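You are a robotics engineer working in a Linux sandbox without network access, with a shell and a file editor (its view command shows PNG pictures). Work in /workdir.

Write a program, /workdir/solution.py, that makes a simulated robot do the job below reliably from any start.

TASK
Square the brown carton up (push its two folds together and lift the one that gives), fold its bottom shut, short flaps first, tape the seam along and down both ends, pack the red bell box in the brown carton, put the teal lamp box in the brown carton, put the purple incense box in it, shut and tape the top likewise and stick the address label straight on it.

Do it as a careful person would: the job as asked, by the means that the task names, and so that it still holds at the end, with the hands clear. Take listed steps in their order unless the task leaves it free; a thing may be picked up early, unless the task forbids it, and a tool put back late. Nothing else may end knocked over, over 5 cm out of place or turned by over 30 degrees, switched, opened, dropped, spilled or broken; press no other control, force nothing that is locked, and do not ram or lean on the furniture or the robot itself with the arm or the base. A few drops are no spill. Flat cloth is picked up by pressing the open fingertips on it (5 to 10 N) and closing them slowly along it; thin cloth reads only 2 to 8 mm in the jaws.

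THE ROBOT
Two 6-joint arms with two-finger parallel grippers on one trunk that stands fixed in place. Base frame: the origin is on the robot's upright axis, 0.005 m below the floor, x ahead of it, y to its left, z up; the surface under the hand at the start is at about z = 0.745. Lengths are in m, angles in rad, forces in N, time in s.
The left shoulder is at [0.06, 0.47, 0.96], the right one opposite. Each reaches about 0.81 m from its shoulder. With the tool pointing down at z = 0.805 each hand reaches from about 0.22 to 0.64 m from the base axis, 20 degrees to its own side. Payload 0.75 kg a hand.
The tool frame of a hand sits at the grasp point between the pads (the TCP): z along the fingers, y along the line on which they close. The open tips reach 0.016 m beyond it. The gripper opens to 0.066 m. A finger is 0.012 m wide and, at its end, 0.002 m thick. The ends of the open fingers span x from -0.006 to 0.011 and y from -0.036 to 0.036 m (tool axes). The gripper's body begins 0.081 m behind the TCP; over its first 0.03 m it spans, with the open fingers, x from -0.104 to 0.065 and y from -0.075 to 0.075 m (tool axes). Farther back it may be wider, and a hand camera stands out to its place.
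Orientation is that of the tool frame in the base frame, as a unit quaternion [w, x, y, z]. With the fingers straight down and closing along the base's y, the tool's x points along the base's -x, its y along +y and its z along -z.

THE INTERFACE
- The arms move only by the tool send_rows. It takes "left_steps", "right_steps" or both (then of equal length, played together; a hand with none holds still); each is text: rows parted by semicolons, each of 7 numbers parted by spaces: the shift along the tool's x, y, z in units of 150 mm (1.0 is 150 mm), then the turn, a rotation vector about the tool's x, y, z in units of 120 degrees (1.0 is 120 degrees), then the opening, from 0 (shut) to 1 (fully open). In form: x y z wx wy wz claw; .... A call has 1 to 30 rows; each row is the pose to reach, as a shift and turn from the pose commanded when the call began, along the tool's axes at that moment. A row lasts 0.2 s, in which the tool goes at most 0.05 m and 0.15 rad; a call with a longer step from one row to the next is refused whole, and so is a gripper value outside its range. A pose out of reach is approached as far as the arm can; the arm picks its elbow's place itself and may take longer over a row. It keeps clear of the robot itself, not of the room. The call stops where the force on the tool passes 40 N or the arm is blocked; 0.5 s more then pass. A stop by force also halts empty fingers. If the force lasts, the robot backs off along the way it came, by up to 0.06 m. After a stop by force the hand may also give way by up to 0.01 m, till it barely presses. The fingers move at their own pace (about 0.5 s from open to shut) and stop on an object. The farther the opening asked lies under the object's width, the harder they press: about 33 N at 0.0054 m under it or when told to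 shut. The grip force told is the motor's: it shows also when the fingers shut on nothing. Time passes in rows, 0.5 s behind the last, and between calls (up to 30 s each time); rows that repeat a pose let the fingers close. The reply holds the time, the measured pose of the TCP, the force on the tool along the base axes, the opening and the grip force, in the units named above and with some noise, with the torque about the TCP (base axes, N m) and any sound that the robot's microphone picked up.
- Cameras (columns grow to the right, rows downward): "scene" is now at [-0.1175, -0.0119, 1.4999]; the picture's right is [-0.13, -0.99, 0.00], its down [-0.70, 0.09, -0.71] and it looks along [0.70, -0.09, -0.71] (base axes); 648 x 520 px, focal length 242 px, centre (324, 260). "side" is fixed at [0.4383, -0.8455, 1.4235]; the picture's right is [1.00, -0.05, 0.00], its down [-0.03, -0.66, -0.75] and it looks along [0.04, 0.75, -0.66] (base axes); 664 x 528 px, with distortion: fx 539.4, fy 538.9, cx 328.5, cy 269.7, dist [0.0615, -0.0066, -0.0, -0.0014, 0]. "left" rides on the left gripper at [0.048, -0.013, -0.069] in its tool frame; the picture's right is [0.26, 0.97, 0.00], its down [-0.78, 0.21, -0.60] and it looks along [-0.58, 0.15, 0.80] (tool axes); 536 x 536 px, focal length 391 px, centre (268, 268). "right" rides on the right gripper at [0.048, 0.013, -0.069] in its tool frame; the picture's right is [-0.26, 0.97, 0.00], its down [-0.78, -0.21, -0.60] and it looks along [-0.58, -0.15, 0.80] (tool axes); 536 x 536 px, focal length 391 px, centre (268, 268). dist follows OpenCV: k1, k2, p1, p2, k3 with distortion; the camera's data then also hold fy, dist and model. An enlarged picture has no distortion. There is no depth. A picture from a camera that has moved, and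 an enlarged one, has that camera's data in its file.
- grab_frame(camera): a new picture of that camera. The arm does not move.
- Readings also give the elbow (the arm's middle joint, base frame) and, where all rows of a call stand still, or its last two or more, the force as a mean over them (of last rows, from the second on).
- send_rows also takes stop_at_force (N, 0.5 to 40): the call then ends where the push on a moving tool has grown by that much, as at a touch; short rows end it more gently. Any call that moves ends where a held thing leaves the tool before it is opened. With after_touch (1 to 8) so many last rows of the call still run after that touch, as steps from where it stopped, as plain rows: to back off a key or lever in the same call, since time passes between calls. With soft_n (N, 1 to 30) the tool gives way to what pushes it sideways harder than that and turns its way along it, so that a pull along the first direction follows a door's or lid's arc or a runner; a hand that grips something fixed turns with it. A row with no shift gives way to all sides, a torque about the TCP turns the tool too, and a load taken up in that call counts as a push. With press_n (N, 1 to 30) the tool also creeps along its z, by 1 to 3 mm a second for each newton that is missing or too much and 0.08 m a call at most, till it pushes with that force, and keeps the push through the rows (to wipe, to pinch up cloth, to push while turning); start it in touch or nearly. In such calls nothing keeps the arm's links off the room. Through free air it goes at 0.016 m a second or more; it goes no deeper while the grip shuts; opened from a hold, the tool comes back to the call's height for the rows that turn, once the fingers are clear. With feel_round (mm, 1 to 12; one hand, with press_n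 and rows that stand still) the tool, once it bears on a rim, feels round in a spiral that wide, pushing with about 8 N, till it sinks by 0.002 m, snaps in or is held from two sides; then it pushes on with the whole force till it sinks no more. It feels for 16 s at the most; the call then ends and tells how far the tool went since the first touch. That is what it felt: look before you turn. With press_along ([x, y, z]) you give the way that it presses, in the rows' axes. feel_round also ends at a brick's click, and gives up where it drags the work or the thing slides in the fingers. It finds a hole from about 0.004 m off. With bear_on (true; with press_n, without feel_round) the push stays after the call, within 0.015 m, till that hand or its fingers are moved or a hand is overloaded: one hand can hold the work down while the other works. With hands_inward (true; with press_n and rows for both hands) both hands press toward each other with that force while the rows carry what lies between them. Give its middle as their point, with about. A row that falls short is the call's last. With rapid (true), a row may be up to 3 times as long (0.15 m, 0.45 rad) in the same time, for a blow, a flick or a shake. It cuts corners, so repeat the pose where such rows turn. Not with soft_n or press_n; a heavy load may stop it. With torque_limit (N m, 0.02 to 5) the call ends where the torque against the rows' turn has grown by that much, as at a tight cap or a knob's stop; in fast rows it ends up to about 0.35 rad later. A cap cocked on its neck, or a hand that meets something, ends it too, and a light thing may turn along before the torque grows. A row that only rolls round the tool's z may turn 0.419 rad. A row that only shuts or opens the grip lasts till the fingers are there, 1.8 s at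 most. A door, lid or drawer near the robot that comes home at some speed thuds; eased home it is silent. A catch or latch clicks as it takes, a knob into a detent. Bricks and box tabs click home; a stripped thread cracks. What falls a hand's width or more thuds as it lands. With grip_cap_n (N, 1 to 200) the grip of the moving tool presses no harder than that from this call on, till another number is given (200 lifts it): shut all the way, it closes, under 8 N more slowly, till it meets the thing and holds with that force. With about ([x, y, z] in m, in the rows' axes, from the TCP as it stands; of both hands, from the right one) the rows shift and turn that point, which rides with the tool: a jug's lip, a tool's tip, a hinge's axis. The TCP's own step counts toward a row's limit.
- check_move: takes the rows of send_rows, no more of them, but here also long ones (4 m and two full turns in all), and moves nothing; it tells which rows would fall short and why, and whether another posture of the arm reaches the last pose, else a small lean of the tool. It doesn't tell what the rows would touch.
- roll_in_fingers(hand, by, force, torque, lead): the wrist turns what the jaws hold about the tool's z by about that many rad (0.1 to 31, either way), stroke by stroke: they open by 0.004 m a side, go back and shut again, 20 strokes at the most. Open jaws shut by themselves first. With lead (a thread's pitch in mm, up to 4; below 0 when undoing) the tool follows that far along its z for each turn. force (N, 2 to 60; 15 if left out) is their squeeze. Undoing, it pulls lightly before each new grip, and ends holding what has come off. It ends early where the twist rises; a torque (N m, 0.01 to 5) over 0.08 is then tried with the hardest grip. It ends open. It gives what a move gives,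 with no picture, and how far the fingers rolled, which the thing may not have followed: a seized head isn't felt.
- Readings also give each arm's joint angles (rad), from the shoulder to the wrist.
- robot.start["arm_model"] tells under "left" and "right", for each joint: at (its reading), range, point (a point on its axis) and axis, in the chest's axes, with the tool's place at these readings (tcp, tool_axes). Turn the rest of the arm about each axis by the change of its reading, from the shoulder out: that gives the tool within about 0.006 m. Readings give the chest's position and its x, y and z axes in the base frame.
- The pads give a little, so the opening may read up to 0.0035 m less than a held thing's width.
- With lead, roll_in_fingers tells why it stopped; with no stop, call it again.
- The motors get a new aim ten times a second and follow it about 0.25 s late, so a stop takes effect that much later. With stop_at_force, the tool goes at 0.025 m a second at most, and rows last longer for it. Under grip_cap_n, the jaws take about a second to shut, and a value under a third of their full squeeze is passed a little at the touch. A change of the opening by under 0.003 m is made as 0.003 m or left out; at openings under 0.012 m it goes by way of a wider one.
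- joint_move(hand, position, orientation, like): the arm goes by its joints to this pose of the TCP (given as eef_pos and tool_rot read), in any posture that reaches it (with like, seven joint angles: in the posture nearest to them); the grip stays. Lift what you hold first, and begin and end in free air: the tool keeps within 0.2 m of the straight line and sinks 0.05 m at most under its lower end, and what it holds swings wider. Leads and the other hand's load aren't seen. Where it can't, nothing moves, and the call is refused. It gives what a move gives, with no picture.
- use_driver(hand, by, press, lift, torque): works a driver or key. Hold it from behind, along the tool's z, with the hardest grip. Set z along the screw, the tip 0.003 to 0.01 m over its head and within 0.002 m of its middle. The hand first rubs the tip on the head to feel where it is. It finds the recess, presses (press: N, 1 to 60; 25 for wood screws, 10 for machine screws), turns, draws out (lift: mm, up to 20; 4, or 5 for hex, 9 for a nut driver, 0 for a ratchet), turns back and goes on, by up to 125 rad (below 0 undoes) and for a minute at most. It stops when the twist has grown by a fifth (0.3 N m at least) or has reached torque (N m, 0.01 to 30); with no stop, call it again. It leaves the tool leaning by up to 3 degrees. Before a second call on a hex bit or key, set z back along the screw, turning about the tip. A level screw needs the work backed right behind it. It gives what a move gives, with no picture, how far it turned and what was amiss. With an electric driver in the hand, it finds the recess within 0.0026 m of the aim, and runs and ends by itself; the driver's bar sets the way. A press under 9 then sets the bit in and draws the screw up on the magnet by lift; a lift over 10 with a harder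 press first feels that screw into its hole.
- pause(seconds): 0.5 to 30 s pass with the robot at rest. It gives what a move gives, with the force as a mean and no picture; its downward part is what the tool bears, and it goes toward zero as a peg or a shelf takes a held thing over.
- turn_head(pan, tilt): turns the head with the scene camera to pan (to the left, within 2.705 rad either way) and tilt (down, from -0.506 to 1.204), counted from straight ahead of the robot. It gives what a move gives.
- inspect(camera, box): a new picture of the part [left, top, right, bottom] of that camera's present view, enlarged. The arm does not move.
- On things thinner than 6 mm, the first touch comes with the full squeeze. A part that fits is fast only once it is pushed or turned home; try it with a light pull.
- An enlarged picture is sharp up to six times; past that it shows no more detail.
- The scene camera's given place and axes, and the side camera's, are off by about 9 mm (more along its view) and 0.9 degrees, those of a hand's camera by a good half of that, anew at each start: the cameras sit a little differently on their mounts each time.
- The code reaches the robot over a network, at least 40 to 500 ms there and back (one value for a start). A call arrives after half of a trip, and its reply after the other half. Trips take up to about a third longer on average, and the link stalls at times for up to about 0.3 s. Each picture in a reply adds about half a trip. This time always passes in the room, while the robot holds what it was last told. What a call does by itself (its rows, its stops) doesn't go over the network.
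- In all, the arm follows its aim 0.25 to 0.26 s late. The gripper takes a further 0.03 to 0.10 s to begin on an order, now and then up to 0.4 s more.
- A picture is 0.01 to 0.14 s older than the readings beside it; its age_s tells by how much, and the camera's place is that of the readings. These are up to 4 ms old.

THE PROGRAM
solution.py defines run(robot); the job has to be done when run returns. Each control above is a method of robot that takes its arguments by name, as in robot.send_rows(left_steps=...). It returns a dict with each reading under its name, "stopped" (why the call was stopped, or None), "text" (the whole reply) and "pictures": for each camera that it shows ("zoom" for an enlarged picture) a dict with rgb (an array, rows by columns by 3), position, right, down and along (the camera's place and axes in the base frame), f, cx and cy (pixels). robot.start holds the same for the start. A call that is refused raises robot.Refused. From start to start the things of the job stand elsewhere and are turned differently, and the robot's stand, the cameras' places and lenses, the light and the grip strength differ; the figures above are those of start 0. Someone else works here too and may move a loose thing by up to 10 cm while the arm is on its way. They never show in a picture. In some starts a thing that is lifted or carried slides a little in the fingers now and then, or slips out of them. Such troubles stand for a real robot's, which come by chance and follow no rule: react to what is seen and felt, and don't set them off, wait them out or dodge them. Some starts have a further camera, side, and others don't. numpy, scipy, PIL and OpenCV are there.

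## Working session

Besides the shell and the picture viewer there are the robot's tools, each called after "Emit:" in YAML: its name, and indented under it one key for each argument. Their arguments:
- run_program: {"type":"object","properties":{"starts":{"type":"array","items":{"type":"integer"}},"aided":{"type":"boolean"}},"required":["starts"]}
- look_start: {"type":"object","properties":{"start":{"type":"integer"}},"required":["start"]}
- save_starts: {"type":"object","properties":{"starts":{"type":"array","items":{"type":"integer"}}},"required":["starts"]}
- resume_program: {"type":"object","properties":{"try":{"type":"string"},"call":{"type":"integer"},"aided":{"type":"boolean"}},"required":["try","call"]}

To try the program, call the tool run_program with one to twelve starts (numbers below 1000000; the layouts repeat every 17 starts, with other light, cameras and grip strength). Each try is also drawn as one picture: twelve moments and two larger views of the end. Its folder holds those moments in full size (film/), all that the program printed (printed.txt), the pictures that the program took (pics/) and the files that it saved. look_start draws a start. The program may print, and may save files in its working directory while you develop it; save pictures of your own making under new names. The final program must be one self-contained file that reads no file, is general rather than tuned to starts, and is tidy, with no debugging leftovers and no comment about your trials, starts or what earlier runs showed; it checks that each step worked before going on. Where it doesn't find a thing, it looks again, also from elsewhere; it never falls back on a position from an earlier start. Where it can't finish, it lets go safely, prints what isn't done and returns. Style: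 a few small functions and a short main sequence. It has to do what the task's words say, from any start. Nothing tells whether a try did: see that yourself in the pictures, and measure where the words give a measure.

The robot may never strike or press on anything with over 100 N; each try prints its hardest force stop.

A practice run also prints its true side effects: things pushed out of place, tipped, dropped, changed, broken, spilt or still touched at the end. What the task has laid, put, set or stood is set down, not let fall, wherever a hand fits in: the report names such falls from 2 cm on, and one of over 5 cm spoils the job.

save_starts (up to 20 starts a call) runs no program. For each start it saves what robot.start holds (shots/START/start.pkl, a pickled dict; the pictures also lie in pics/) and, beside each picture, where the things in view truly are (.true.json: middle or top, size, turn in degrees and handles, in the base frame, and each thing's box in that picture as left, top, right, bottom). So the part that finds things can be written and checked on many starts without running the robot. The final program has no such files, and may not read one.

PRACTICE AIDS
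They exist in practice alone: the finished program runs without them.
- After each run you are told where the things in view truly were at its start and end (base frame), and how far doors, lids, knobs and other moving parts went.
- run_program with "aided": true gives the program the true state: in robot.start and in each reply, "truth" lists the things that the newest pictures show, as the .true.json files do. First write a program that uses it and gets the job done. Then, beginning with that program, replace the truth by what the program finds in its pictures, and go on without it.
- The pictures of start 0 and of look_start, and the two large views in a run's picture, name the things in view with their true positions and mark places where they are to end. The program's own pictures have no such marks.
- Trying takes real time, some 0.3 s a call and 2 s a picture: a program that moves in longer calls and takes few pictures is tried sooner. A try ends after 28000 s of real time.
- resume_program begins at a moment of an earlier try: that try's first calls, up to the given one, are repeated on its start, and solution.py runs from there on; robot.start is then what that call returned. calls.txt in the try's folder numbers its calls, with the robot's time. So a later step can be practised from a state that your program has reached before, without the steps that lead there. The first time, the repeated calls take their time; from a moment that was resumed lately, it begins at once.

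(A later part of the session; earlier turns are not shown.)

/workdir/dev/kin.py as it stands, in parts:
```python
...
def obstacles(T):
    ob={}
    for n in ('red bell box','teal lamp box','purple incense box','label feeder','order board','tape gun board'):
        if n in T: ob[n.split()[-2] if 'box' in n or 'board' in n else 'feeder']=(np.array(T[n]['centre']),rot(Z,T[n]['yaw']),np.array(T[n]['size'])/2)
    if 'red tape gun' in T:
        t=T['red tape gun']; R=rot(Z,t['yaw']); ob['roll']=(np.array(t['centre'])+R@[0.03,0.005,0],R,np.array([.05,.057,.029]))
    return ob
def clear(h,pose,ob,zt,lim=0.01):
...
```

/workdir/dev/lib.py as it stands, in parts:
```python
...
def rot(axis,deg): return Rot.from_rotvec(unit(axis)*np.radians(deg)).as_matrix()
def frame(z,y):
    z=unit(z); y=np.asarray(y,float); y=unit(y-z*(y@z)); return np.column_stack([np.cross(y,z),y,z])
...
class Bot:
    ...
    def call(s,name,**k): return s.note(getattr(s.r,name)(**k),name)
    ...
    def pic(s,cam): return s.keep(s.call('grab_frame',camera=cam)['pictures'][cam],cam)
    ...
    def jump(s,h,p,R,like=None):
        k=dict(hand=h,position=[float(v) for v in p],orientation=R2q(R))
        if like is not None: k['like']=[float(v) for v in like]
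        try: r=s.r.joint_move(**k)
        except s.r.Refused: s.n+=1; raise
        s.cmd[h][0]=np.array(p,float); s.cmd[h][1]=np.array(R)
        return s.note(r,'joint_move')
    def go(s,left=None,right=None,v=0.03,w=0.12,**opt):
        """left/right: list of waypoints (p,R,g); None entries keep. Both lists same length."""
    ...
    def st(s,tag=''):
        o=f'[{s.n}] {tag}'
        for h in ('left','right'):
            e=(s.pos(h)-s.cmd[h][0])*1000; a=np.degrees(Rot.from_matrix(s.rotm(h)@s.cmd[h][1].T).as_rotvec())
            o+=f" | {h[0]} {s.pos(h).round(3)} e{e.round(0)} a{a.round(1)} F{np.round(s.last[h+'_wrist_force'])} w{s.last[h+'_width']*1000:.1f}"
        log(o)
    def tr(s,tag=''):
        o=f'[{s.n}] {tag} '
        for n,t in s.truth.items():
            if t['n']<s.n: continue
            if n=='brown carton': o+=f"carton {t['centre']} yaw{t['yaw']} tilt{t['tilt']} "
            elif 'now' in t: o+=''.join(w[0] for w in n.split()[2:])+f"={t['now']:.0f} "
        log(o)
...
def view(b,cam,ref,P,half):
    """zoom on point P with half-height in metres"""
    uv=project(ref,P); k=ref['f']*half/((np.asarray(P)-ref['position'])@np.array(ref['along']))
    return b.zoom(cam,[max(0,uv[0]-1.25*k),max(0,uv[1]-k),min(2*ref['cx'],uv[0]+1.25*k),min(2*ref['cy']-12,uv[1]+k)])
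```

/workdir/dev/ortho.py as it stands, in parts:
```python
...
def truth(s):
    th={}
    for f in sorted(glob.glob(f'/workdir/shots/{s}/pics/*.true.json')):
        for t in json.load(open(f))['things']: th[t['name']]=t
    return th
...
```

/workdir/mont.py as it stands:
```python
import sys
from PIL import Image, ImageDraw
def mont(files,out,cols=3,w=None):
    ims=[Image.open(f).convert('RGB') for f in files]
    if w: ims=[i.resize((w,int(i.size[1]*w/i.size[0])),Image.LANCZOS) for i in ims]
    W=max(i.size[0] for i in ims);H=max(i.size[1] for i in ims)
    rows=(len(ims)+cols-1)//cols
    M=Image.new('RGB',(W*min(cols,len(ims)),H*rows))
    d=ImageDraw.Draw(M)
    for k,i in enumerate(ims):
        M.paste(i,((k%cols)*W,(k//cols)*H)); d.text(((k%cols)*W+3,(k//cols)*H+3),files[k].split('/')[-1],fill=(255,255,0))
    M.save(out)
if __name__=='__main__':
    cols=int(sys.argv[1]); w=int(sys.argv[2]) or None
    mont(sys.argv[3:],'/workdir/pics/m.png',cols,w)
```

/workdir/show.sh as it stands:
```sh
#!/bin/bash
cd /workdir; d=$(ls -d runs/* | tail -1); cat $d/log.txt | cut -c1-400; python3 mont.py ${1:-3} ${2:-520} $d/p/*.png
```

```bash
cd /workdir; cat > solution.py <<'EOF'
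import sys; sys.path.insert(0,'/workdir/dev')
from lib import *
def plan(T):
    c=T['brown carton']; Rz=rot(Z,c['yaw']+90); v=Rz@X; u=-Rz@Y
    zt=c['foot_top_z'][0]
    L=np.array([*c['centre'][:2],zt])-0.12*u
    def RL(a): return rot(v,-a)@frame(-Z,-u)
    def RR(a): return rot(v,a)@frame(-Z,-u)
    def atl(p,a,g): return (p-RL(a)@[0.003,0.033*g,0.016],RL(a),g)
    def atr(p,a): return (p-RR(a)@[0.003,-0.033,0.016],RR(a),1)
    F0=L+0.41*u
    def pose(th,sh,a,g,sq):
        l=L+sh*u; t=np.radians(th)
        F=l+(0.24+0.17*np.cos(t))*u+0.17*np.sin(t)*Z
        return atl(l+0.008*u+0.004*Z,a,g),atr(F-sq*u+0.018*Z,28)
    pre=[(atl(L-0.008*u+0.08*Z,20,1),atr(F0+0.015*u+0.08*Z,18)),(atl(L-0.008*u+0.004*Z,20,1),atr(F0+0.015*u+0.006*Z,18)),(atl(L+0.008*u+0.004*Z,20,1),atr(F0-0.012*u+0.008*Z,18))]
    seqs=[[(10,0,22,1,.012)],[(15,.03,35,1,.012)],[(20,.05,45,1,.015)],[(22,.06,50,1,.025)],[(25,.07,48,g,.025) for g in np.linspace(1,0,8)],[(t,.07,47,0,.02) for t in (30,40,50)],[(t,.07,47,0,.012) for t in (60,70,80)],[(t,.07,47,0,.008) for t in (85,90)]]
    return L,u,v,zt,pre,seqs,pose
def run(robot):
    b=Bot(robot)
    S=robot.start['pictures']
    L,u,v,zt,pre,seqs,pose=plan(b.truth)
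    b.jump('left',*pre[0][0][:2]); b.jump('right',*pre[0][1][:2])
    b.go(left=[pre[1][0]],right=[pre[1][1]],v=0.015); b.st()
    b.go(left=[pre[2][0]],right=[pre[2][1]],v=0.005); b.st(); b.tr()
    for seq in seqs:
        P=[pose(*t) for t in seq]
        r=b.go(left=[p[0] for p in P],right=[p[1] for p in P],v=0.01); b.st(); b.tr(seq[-1])
        if seq[-1][0] in (25,90): b.pic('side')
        if r['stopped']: b.pic('side'); return
    view(b,'scene',S['scene'],L+0.2*u+0.08*Z,0.25)
    p=b.cmd['right'][0]
    b.go(right=[(p+0.04*u,)],v=0.01); b.tr()
    b.go(right=[(p+0.08*u,),(p+0.1*u+0.1*Z,)],v=0.01); b.tr()
    for i in range(2): b.call('pause',seconds=4); b.tr()
    view(b,'scene',S['scene'],L+0.2*u+0.08*Z,0.25)
if __name__=='__main__':
    from kin import *
    T=pickle.load(open('/workdir/runs/004_start0/hist.pkl','rb'))[-1]['truth']
    L,u,v,zt,pre,seqs,pose=plan(T); ob=obstacles(T)
    for l,r in pre+[pose(*t) for s in seqs for t in s]: print(clear('left',l,ob,zt,.015),'|',clear('right',r,ob,zt,.015))
EOF
python3 solution.py
```

```text
reach 0.550  | reach 0.409 
reach 0.544 bar-feeder 4 | reach 0.401 bar-roll 10 fing-roll 11
reach 0.558  | reach 0.399 
reach 0.552 bar-feeder 14 | reach 0.404 
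reach 0.537  | reach 0.411 
reach 0.528  | reach 0.416 
reach 0.524  | reach 0.416 
reach 0.538  | reach 0.419 
reach 0.535  | reach 0.419 
reach 0.533  | reach 0.419 
reach 0.530  | reach 0.419 
reach 0.528  | reach 0.419 
reach 0.526 bar-order 11 | reach 0.419 
reach 0.523 bar-table 13 bar-order 7 | reach 0.419 
reach 0.521 bar-table 9 bar-order 3 | reach 0.419 
reach 0.523 bar-table 11 bar-order 5 | reach 0.421 
reach 0.523 bar-table 11 bar-order 5 | reach 0.424 
reach 0.523 bar-table 11 bar-order 5 | reach 0.426 
reach 0.523 bar-table 11 bar-order 5 | reach 0.430 
reach 0.523 bar-table 11 bar-order 5 | reach 0.433 
reach 0.523 bar-table 11 bar-order 5 | reach 0.435 
reach 0.523 bar-table 11 bar-order 5 | reach 0.436 
reach 0.523 bar-table 11 bar-order 5 | reach 0.437 
```

Emit:
run_program:
  starts: [0]
  aided: true

```text
start 0: the program ran to its end; ended at 11 s after 7 calls; force stops 1, the hardest at 40 N; side effects: carton is still touched; carton right is still touched; carton does not stay where it was left; picture: runs/012_start0/film.png
truly, at the start (base frame, m): brown carton middle [0.411, -0.132, 0.747], turned -82.0 degrees; red bell box middle [0.431, 0.189, 0.794], turned -82.0 degrees; brown carton inside top [0.367, -0.138, 0.833], turned -82.0 degrees; teal lamp box middle [0.445, 0.09, 0.787], turned -82.0 degrees; purple incense box middle [0.522, 0.151, 0.775], turned -82.0 degrees; address label middle [0.3, 0.12, 0.832], turned -82.0 degrees; label feeder middle [0.325, 0.124, 0.794], turned -82.0 degrees; order board middle [0.394, 0.133, 0.751], turned -82.0 degrees; brown carton back bottom flap middle [0.342, -0.313, 0.756], turned to 0.0 degrees (shut 90.0, open 0.0); brown carton front bottom flap middle [0.318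, -0.145, 0.747], turned to 0.0 degrees (shut 90.0, open 0.0); brown carton back wall middle [0.435, -0.3, 0.756], turned to 178.0 degrees (shut 90.0, open 0.0); brown carton left bottom flap middle [0.317, -0.11, 0.753], turned to 0.0 degrees (shut 90.0, open 0.0); brown carton left wall middle [0.406, -0.097, 0.753], turned to 2.0 degrees (shut 90.0, open 0.0); brown carton right bottom flap middle [0.351, -0.348, 0.75], turned to -0.0 degrees (shut 90.0, open 0.0); brown carton right wall middle [0.44, -0.335, 0.75], turned to 2.0 degrees (shut 90.0, open 0.0); brown carton left top flap middle [0.495, -0.085, 0.753], turned to 0.0 degrees (shut 90.0, open 0.0)
truly, at the end (base frame, m): brown carton middle [0.42, -0.154, 0.759], turned -84.0 degrees; red bell box middle [0.431, 0.189, 0.794], turned -82.0 degrees; brown carton inside top [0.376, -0.15, 0.846], turned -84.0 degrees; teal lamp box middle [0.445, 0.09, 0.787], turned -82.0 degrees; purple incense box middle [0.522, 0.151, 0.775], turned -82.0 degrees; address label middle [0.3, 0.12, 0.832], turned -82.0 degrees; brown carton left wall middle [0.416, -0.118, 0.763], turned to 2.0 degrees (shut 90.0, open 0.0); brown carton right wall middle [0.443, -0.356, 0.783], turned to 2.0 degrees (shut 90.0, open 0.0); brown carton back wall middle [0.439, -0.321, 0.786], turned to 178.0 degrees (shut 90.0, open 0.0); brown carton left top flap middle [0.506, -0.108, 0.762], turned to 0.0 degrees (shut 90.0, open 0.0); brown carton right top flap middle [0.532, -0.346, 0.782], turned to -0.0 degrees (shut 90.0, open 0.0); brown carton left bottom flap middle [0.327, -0.128, 0.763], turned to 0.0 degrees (shut 90.0, open 0.0); brown carton right bottom flap middle [0.353, -0.366, 0.784], turned to -0.0 degrees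 (shut 90.0, open 0.0); brown carton front top flap middle [0.514, -0.143, 0.759], turned to 0.0 degrees (shut 90.0, open 0.0); red tape gun middle [0.454, -0.555, 0.786], turned 8.0 degrees; brown carton back top flap middle [0.532, -0.31, 0.786], turned to 0.0 degrees (shut 90.0, open 0.0)
truly, parts that move: brown carton back bottom flap turns from 90 (shut) to 0 (open) degrees: 0 at the start, 0 to 0 on the way, 0 at the end; brown carton front bottom flap turns from 90 (shut) to 0 (open) degrees: 0 at the start, 0 to 0 on the way, 0 at the end; brown carton back wall turns from 90 (shut) to 0 (open) degrees: 178 at the start, 178 to 178 on the way, 178 at the end; brown carton left bottom flap turns from 90 (shut) to 0 (open) degrees: 0 at the start, 0 to 0 on the way, 0 at the end; brown carton left wall turns from 90 (shut) to 0 (open) degrees: 2 at the start, 2 to 2 on the way, 2 at the end; brown carton right bottom flap turns from 90 (shut) to 0 (open) degrees: -0 at the start, -0 to -0 on the way, -0 at the end; brown carton right wall turns from 90 (shut) to 0 (open) degrees: 2 at the start, 2 to 2 on the way, 2 at the end; brown carton left top flap turns from 90 (shut) to 0 (open) degrees: 0 at the start, 0 to 0 on the way, 0 at the end
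```

```bash
cd /workdir; ./show.sh 4 480
```

```text
[3]  | l [ 0.399 -0.028  0.772] e[-1.  2. -3.] a[ 0.5  0.1 -0.1] F[ 2. -3.  4.] w65.9 | r [ 0.452 -0.408  0.776] e[-1. -0. -0.] a[-0.2  0.3  0.2] F[3. 0. 4.] w65.9
[4]  | l [ 0.403 -0.036  0.771] e[ 1. 10. -5.] a[1.4 0.7 0. ] F[-18.  27.  12.] w65.9 | r [ 0.449 -0.391  0.773] e[  0. -10.  -5.] a[-0.6  0.5 -0.3] F[ 7. -7.  2.] w65.9
[4]  carton [0.411, -0.13, 0.747] yaw-82.0 tilt0 fbf=0 bw=178 lbf=0 lw=2 rbf=-0 rw=2 ltf=0 ftf=0 btf=0 rtf=-0 
[5]  | l [ 0.403 -0.036  0.771] e[ 1. 10. -5.] a[2.3 0.9 0.1] F[ 3.  3. 18.] w65.9 | r [ 0.443 -0.395  0.803] e[ -6. -12. -19.] a[-1.7  1.9 -0. ] F[  1. -11.  -8.] w65.9
[5] (10, 0, 22, 1, 0.012) carton [0.41, -0.13, 0.755] yaw-83.0 tilt4 fbf=0 bw=178 lbf=0 lw=2 rbf=-0 rw=2 ltf=0 ftf=0 btf=0 rtf=-0 
[6] send_rows: stopped in row 4 (left hand): the force on the tool passed its limit at 40 N (the readings are from after the stop); the commanded pose is now the measured one []
[6]  | l [ 0.414 -0.052  0.776] e[0. 0. 0.] a[0. 0. 0.] F[-4.  4.  0.] w65.5 | r [ 0.448 -0.419  0.818] e[0. 0. 0.] a[0. 0. 0.] F[ 5. -1.  1.] w65.9
[6] (15, 0.03, 35, 1, 0.012) carton [0.42, -0.154, 0.759] yaw-84.0 tilt6 bw=178 lbf=0 lw=2 rbf=-0 rw=2 ltf=0 ftf=0 btf=0 rtf=-0 
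```

View /workdir/pics/m.png

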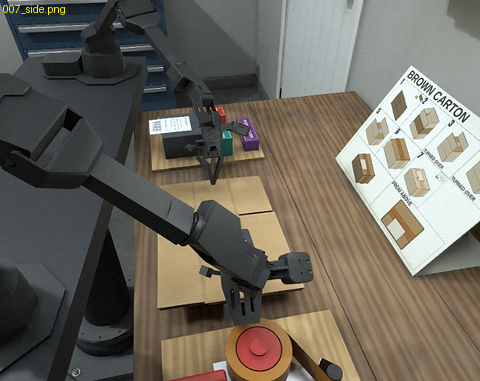

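```bash
cd /workdir; cat > solution.py <<'EOF'
import sys; sys.path.insert(0,'/workdir/dev')
from lib import *
def run(robot):
    b=Bot(robot,('012_start0',5))
    S=pickle.load(open('/workdir/shots/0/start.pkl','rb'))['pictures']
    c=b.hist[0]['truth']['brown carton']; Rz=rot(Z,c['yaw']+90); v=Rz@X; u=-Rz@Y
    zt=c['foot_top_z'][0]
    L=np.array([*c['centre'][:2],zt])-0.12*u
    def RL(a): return rot(v,-a)@frame(-Z,-u)
    def RR(a): return rot(v,a)@frame(-Z,-u)
    def atl(p,a,g): return (p-RL(a)@[0.003,0.033*g,0.016],RL(a),g)
    def atr(p,a): return (p-RR(a)@[0.003,-0.033,0.016],RR(a),1)
    def pose(th,sh,a,g,sq):
        l=L+sh*u; t=np.radians(th)
        F=l+(0.24+0.17*np.cos(t))*u+0.17*np.sin(t)*Z
        return atl(l+0.003*u+0.007*Z,a,g),atr(F-sq*u+0.018*Z,28)
    th=lambda: b.truth['brown carton left wall']['now']
    for sq in (.016,.02,.024,.028,.032,.036,.04):
        b.go(right=[pose(10,0,22,1,sq)[1]]); b.st(); b.tr(sq)
        if th()>5: break
    else: return
    seqs=[[(10,0,22,1,.012)],[(10+10*k,0.031*k,22,1-k,.012) for k in np.linspace(0,1,14)],[(30,.031,22,0,.012)],[(40,.05,35,0,.012)],[(50,.06,43,0,.012)],[(t,.06,43,0,.012) for t in (60,70,80)],[(t,.06,43,0,.008) for t in (85,90)]]
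    for seq in seqs:
        P=[pose(*t) for t in seq]
        r=b.go(left=[p[0] for p in P],right=[p[1] for p in P],v=0.008,w=0.03); b.st(); b.tr(seq[-1])
        if seq[-1][0] in (30,90): b.pic('side')
        if r['stopped']: b.pic('side'); return
    view(b,'scene',S['scene'],L+0.2*u+0.08*Z,0.25)
    p=b.cmd['right'][0]
    b.go(right=[(p+0.04*u,)],v=0.01); b.tr()
    b.go(right=[(p+0.08*u,),(p+0.1*u+0.1*Z,)],v=0.01); b.tr()
    for i in range(2): b.call('pause',seconds=4); b.tr()
    view(b,'scene',S['scene'],L+0.2*u+0.08*Z,0.25)
EOF
```

```text
(no output)
```

Emit:
resume_program:
  try: "012_start0"
  call: 5
  aided: true

```text
start 0: the program ran to its end; ended at 15 s after 7 calls; force stops 0; side effects: carton is still touched; carton right is still touched; picture: runs/013_start0/film.png
truly, at the start (base frame, m): brown carton middle [0.411, -0.132, 0.747], turned -82.0 degrees; red bell box middle [0.431, 0.189, 0.794], turned -82.0 degrees; brown carton inside top [0.367, -0.138, 0.833], turned -82.0 degrees; teal lamp box middle [0.445, 0.09, 0.787], turned -82.0 degrees; purple incense box middle [0.522, 0.151, 0.775], turned -82.0 degrees; address label middle [0.3, 0.12, 0.832], turned -82.0 degrees; label feeder middle [0.325, 0.124, 0.794], turned -82.0 degrees; order board middle [0.394, 0.133, 0.751], turned -82.0 degrees; brown carton back bottom flap middle [0.342, -0.313, 0.756], turned to 0.0 degrees (shut 90.0, open 0.0); brown carton front bottom flap middle [0.318, -0.145, 0.747], turned to 0.0 degrees (shut 90.0, open 0.0); brown carton back wall middle [0.435, -0.3, 0.756], turned to 178.0 degrees (shut 90.0, open 0.0); brown carton left bottom flap middle [0.317, -0.11, 0.753], turned to 0.0 degrees (shut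 90.0, open 0.0); brown carton left wall middle [0.406, -0.097, 0.753], turned to 2.0 degrees (shut 90.0, open 0.0); brown carton right bottom flap middle [0.351, -0.348, 0.75], turned to -0.0 degrees (shut 90.0, open 0.0); brown carton right wall middle [0.44, -0.335, 0.75], turned to 2.0 degrees (shut 90.0, open 0.0); brown carton left top flap middle [0.495, -0.085, 0.753], turned to 0.0 degrees (shut 90.0, open 0.0)
truly, at the end (base frame, m): brown carton middle [0.412, -0.129, 0.756], turned -82.0 degrees; red bell box middle [0.431, 0.189, 0.794], turned -82.0 degrees; brown carton inside top [0.366, -0.129, 0.843], turned -82.0 degrees; teal lamp box middle [0.445, 0.09, 0.787], turned -82.0 degrees; purple incense box middle [0.522, 0.151, 0.775], turned -82.0 degrees; address label middle [0.3, 0.12, 0.832], turned -82.0 degrees; brown carton left wall middle [0.407, -0.094, 0.76], turned to 2.0 degrees (shut 90.0, open 0.0); brown carton right wall middle [0.441, -0.332, 0.775], turned to 2.0 degrees (shut 90.0, open 0.0); brown carton left top flap middle [0.496, -0.081, 0.76], turned to 0.0 degrees (shut 90.0, open 0.0); brown carton back wall middle [0.436, -0.296, 0.78], turned to 178.0 degrees (shut 90.0, open 0.0); brown carton left bottom flap middle [0.318, -0.107, 0.76], turned to 0.0 degrees (shut 90.0, open 0.0); brown carton right top flap middle [0.53, -0.318, 0.776], turned to -0.0 degrees (shut 90.0, open 0.0); brown carton right bottom flap middle [0.352, -0.344, 0.775], turned to -0.0 degrees (shut 90.0, open 0.0); brown carton front top flap middle [0.505, -0.116, 0.756], turned to 0.0 degrees (shut 90.0, open 0.0); brown carton front bottom flap middle [0.319, -0.143, 0.756], turned to 0.0 degrees (shut 90.0, open 0.0); brown carton back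 top flap middle [0.529, -0.283, 0.78], turned to 0.0 degrees (shut 90.0, open 0.0)
truly, parts that move: brown carton back bottom flap turns from 90 (shut) to 0 (open) degrees: 0 at the start, 0 to 0 on the way, 0 at the end; brown carton front bottom flap turns from 90 (shut) to 0 (open) degrees: 0 at the start, 0 to 0 on the way, 0 at the end; brown carton back wall turns from 90 (shut) to 0 (open) degrees: 178 at the start, 178 to 178 on the way, 178 at the end; brown carton left bottom flap turns from 90 (shut) to 0 (open) degrees: 0 at the start, 0 to 0 on the way, 0 at the end; brown carton left wall turns from 90 (shut) to 0 (open) degrees: 2 at the start, 2 to 2 on the way, 2 at the end; brown carton right bottom flap turns from 90 (shut) to 0 (open) degrees: -0 at the start, -0 to -0 on the way, -0 at the end; brown carton right wall turns from 90 (shut) to 0 (open) degrees: 2 at the start, 2 to 2 on the way, 2 at the end; brown carton left top flap turns from 90 (shut) to 0 (open) degrees: 0 at the start, 0 to 0 on the way, 0 at the end
```

```bash
cd /workdir; sed -i 's#python3 mont.py#rm -f pics/m.png; ls $d/p >/dev/null 2>\&1 \&\& python3 mont.py#' show.sh; ./show.sh 4 480
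```

```text
[6]  | l [ 0.403 -0.036  0.771] e[ 1. 10. -5.] a[2.3 0.9 0.1] F[ 2.  2. 17.] w65.9 | r [ 0.444 -0.395  0.804] e[ -5. -16. -18.] a[-1.6  1.9 -0. ] F[  4. -14.  -6.] w65.9
[6] 0.016 carton [0.41, -0.13, 0.755] yaw-83.0 tilt4 fbf=0 bw=178 lbf=0 lw=2 rbf=-0 rw=2 ltf=0 ftf=0 btf=0 rtf=-0 
[7]  | l [ 0.403 -0.036  0.771] e[ 1. 10. -5.] a[2.3 0.9 0.1] F[ 2.  2. 18.] w65.9 | r [ 0.444 -0.395  0.805] e[ -4. -20. -17.] a[-1.6  1.9 -0.3] F[  4. -16.  -6.] w65.9
[7] 0.02 carton [0.41, -0.13, 0.755] yaw-83.0 tilt4 fbf=0 bw=178 lbf=0 lw=2 rbf=-0 rw=2 ltf=0 ftf=0 btf=0 rtf=-0 
[8]  | l [ 0.403 -0.035  0.771] e[ 1. 10. -5.] a[2.2 0.9 0. ] F[ 3.  3. 18.] w65.9 | r [ 0.446 -0.394  0.806] e[ -2. -23. -16.] a[-1.8  1.3 -0.5] F[ 10. -19.  -5.] w66.2
[8] 0.024 carton [0.411, -0.13, 0.756] yaw-82.0 tilt4 fbf=0 bw=178 lbf=0 lw=2 rbf=-0 rw=2 ltf=0 ftf=0 btf=0 rtf=-0 
[9]  | l [ 0.403 -0.035  0.771] e[ 1. 10. -5.] a[2.1 1.  0.1] F[ 3.  4. 17.] w65.9 | r [ 0.448 -0.394  0.807] e[  1. -26. -15.] a[-1.9  0.9 -0.7] F[ 14. -21.  -4.] w66.2
[9] 0.028 carton [0.411, -0.13, 0.756] yaw-82.0 tilt4 fbf=0 bw=178 lbf=0 lw=2 rbf=-0 rw=2 ltf=0 ftf=0 btf=0 rtf=-0 
[10]  | l [ 0.403 -0.035  0.771] e[ 1. 10. -5.] a[2.1 1.  0.1] F[ 2.  3. 18.] w65.9 | r [ 0.449 -0.393  0.807] e[  2. -30. -15.] a[-2.1  0.7 -0.8] F[ 14. -24.  -4.] w66.2
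[10] 0.032 carton [0.411, -0.13, 0.756] yaw-82.0 tilt4 fbf=0 bw=178 lbf=0 lw=2 rbf=-0 rw=2 ltf=0 ftf=0 btf=0 rtf=-0 
[11]  | l [ 0.403 -0.035  0.771] e[ 1. 10. -5.] a[2.1 1.  0.1] F[ 2.  4. 17.] w65.9 | r [ 0.45  -0.393  0.808] e[  4. -34. -14.] a[-2.2  0.3 -1.2] F[ 16. -25.  -4.] w66.2
[11] 0.036 carton [0.412, -0.129, 0.756] yaw-82.0 tilt5 fbf=0 bw=178 lbf=0 lw=2 rbf=-0 rw=2 ltf=0 ftf=0 btf=0 rtf=-0 
[12]  | l [ 0.403 -0.035  0.771] e[ 1. 10. -5.] a[2.1 1.  0.1] F[ 3.  4. 17.] w65.9 | r [ 0.45  -0.393  0.808] e[  5. -38. -14.] a[-2.3  0.2 -1.4] F[ 15. -27.  -2.] w66.2
[12] 0.04 carton [0.412, -0.129, 0.756] yaw-82.0 tilt5 fbf=0 bw=178 lbf=0 lw=2 rbf=-0 rw=2 ltf=0 ftf=0 btf=0 rtf=-0 
```

View /workdir/pics/m.png

```text
The path /workdir/pics/m.png does not exist. Please provide a valid path.
```

```bash
cd /workdir; cat > solution.py <<'EOF'
import sys; sys.path.insert(0,'/workdir/dev')
from lib import *
def run(robot):
    b=Bot(robot,('008_start0',13))
    S=pickle.load(open('/workdir/shots/0/start.pkl','rb'))['pictures']
    c=b.truth['brown carton']; Rz=rot(Z,c['yaw']+90); v=Rz@X; u=-Rz@Y
    zt=c['foot_top_z'][0]
    L=np.array([*c['centre'][:2],zt])-0.12*u
    def RL(a): return rot(v,-a)@frame(-Z,-u)
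    def RR(a): return rot(v,a)@frame(-Z,-u)
    def atl(p,a,g): return (p-RL(a)@[0.003,0.033*g,0.016],RL(a),g)
    def atr(p,a): return (p-RR(a)@[0.003,-0.033,0.016],RR(a),1)
    def pose(th,sh,a,g,sq):
        l=L+sh*u; t=np.radians(th)
        F=l+(0.24+0.17*np.cos(t))*u+0.17*np.sin(t)*Z
        return atl(l+0.006*u+0.004*Z,a,g),atr(F-sq*u+0.014*Z,25)
    th=lambda: b.truth['brown carton left wall']['now']
    b.go(right=[pose(7,0,22,1,.035)[1]],v=0.005); b.st(); b.tr()
    seqs=[[(7,0,16,1,.02)],[(7+9*k,0.031*k,16,1-k,.02) for k in np.linspace(0,1,14)],[(30,.031,16,0,.012)],[(40,.05,25,0,.008)],[(50,.07,43,0,.008)],[(t,.07,43,0,.008) for t in (60,70,80)],[(t,.07,43,0,.008) for t in (85,90)]]
    for seq in seqs:
        P=[pose(*t) for t in seq]
        r=b.go(left=[p[0] for p in P],right=[p[1] for p in P],v=0.008,w=0.03); b.st(); b.tr(seq[-1])
        if seq[-1][0] in (30,90): b.pic('side')
        if r['stopped'] or th()<3: b.pic('side'); return
    view(b,'scene',S['scene'],L+0.2*u+0.08*Z,0.25)
    p=b.cmd['right'][0]
    b.go(right=[(p+0.04*u,)],v=0.01); b.tr()
    b.go(right=[(p+0.08*u,),(p+0.1*u+0.1*Z,)],v=0.01); b.tr()
    for i in range(2): b.call('pause',seconds=4); b.tr()
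    view(b,'scene',S['scene'],L+0.2*u+0.08*Z,0.25)
EOF
```

```text
(no output)
```

Emit:
resume_program:
  try: "008_start0"
  call: 13
  aided: true

```text
start 0: the program ran to its end; ended at 19 s after 4 calls; force stops 0; side effects: carton is still touched; carton right is still touched; carton back is still touched; carton left is still touched; picture: runs/014_start0/film.png
truly, at the start (base frame, m): brown carton middle [0.411, -0.132, 0.747], turned -82.0 degrees; red bell box middle [0.431, 0.189, 0.794], turned -82.0 degrees; brown carton inside top [0.367, -0.138, 0.833], turned -82.0 degrees; teal lamp box middle [0.445, 0.09, 0.787], turned -82.0 degrees; purple incense box middle [0.522, 0.151, 0.775], turned -82.0 degrees; address label middle [0.3, 0.12, 0.832], turned -82.0 degrees; label feeder middle [0.325, 0.124, 0.794], turned -82.0 degrees; order board middle [0.394, 0.133, 0.751], turned -82.0 degrees; brown carton back bottom flap middle [0.342, -0.313, 0.756], turned to 0.0 degrees (shut 90.0, open 0.0); brown carton front bottom flap middle [0.318, -0.145, 0.747], turned to 0.0 degrees (shut 90.0, open 0.0); brown carton back wall middle [0.435, -0.3, 0.756], turned to 178.0 degrees (shut 90.0, open 0.0); brown carton left bottom flap middle [0.317, -0.11, 0.753], turned to 0.0 degrees (shut 90.0, open 0.0); brown carton left wall middle [0.406, -0.097, 0.753], turned to 2.0 degrees (shut 90.0, open 0.0); brown carton right bottom flap middle [0.351, -0.348, 0.75], turned to -0.0 degrees (shut 90.0, open 0.0); brown carton right wall middle [0.44, -0.335, 0.75], turned to 2.0 degrees (shut 90.0, open 0.0); brown carton left top flap middle [0.495, -0.085, 0.753], turned to 0.0 degrees (shut 90.0, open 0.0)
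truly, at the end (base frame, m): red bell box middle [0.431, 0.189, 0.794], turned -82.0 degrees; brown carton inside top [0.372, -0.132, 0.843], turned -84.0 degrees; teal lamp box middle [0.445, 0.09, 0.787], turned -82.0 degrees; purple incense box middle [0.522, 0.151, 0.775], turned -82.0 degrees; address label middle [0.3, 0.12, 0.832], turned -82.0 degrees; brown carton right wall middle [0.439, -0.338, 0.777], turned to 2.0 degrees (shut 90.0, open 0.0); brown carton left wall middle [0.414, -0.1, 0.76], turned to 2.1 degrees (shut 90.0, open 0.0); brown carton back wall middle [0.435, -0.303, 0.781], turned to 178.0 degrees (shut 90.0, open 0.0); brown carton right top flap middle [0.528, -0.329, 0.777], turned to -0.0 degrees (shut 90.0, open 0.0); brown carton left top flap middle [0.503, -0.09, 0.76], turned to 0.0 degrees (shut 90.0, open 0.0); brown carton right bottom flap middle [0.349, -0.347, 0.777], turned to -0.0 degrees (shut 90.0, open 0.0); brown carton left bottom flap middle [0.324, -0.109, 0.76], turned to 0.0 degrees (shut 90.0, open 0.0); brown carton back top flap middle [0.528, -0.293, 0.781], turned to 0.0 degrees (shut 90.0, open 0.0); brown carton back bottom flap middle [0.342, -0.312, 0.781], turned to 0.0 degrees (shut 90.0, open 0.0); brown carton front top flap middle [0.511, -0.125, 0.757], turned to 0.1 degrees (shut 90.0, open 0.0); brown carton front bottom flap middle [0.324, -0.145, 0.757], turned to 0.0 degrees (shut 90.0, open 0.0)
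truly, parts that move: brown carton back bottom flap turns from 90 (shut) to 0 (open) degrees: 0 at the start, 0 to 0 on the way, 0 at the end; brown carton front bottom flap turns from 90 (shut) to 0 (open) degrees: 0 at the start, 0 to 0 on the way, 0 at the end; brown carton back wall turns from 90 (shut) to 0 (open) degrees: 178 at the start, 172.8 to 178 on the way, 178 at the end; brown carton left bottom flap turns from 90 (shut) to 0 (open) degrees: 0 at the start, 0 to 0 on the way, 0 at the end; brown carton left wall turns from 90 (shut) to 0 (open) degrees: 2 at the start, 2 to 7.2 on the way, 2.1 at the end; brown carton right bottom flap turns from 90 (shut) to 0 (open) degrees: -0 at the start, -0 to -0 on the way, -0 at the end; brown carton right wall turns from 90 (shut) to 0 (open) degrees: 2 at the start, 2 to 7.2 on the way, 2 at the end; brown carton left top flap turns from 90 (shut) to 0 (open) degrees: 0 at the start, 0 to 0 on the way, 0 at the end
```

```bash
cd /workdir; ./show.sh 4 480
```

```text
[14]  | l [ 0.404 -0.03   0.768] e[ 3. 10. -2.] a[ 1.8  0.7 -0.1] F[-12.  23.  16.] w65.9 | r [ 0.448 -0.384  0.791] e[  2. -34. -17.] a[-2.5  0.3 -1.1] F[  4. -26.  -8.] w66.2
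[14]  bbf=0 fbf=0 bw=173 lbf=0 lw=7 rbf=-0 rw=7 ltf=0 ftf=0 btf=0 rtf=-0 
[15]  | l [ 0.404 -0.029  0.768] e[ 2.  7. -5.] a[ 1.7  0.5 -0.2] F[ 9. -6. 13.] w65.9 | r [ 0.444 -0.384  0.792] e[ -4. -19. -16.] a[-2.1  1.  -0.2] F[  1. -16.  -5.] w66.2
[15] (7, 0, 16, 1, 0.02) bbf=0 fbf=0 bw=173 lbf=0 lw=7 rbf=-0 rw=7 ltf=0 ftf=0 btf=0 rtf=-0 
[16]  | l [ 0.41  -0.024  0.766] e[ 9. 12.  2.] a[ 1.4 -0.5 -0.5] F[ 2.  8. 16.] w26.3 | r [ 0.444 -0.398  0.813] e[ -8.  -8. -21.] a[-0.9  2.1 -0.2] F[ 1. -7. -9.] w65.9
[16] (np.float64(16.0), np.float64(0.031), 16, np.float64(0.0), 0.02) bbf=0 fbf=0 bw=178 lbf=0 lw=2 rbf=-0 rw=2 ltf=0 ftf=0 btf=0 rtf=-0 
```

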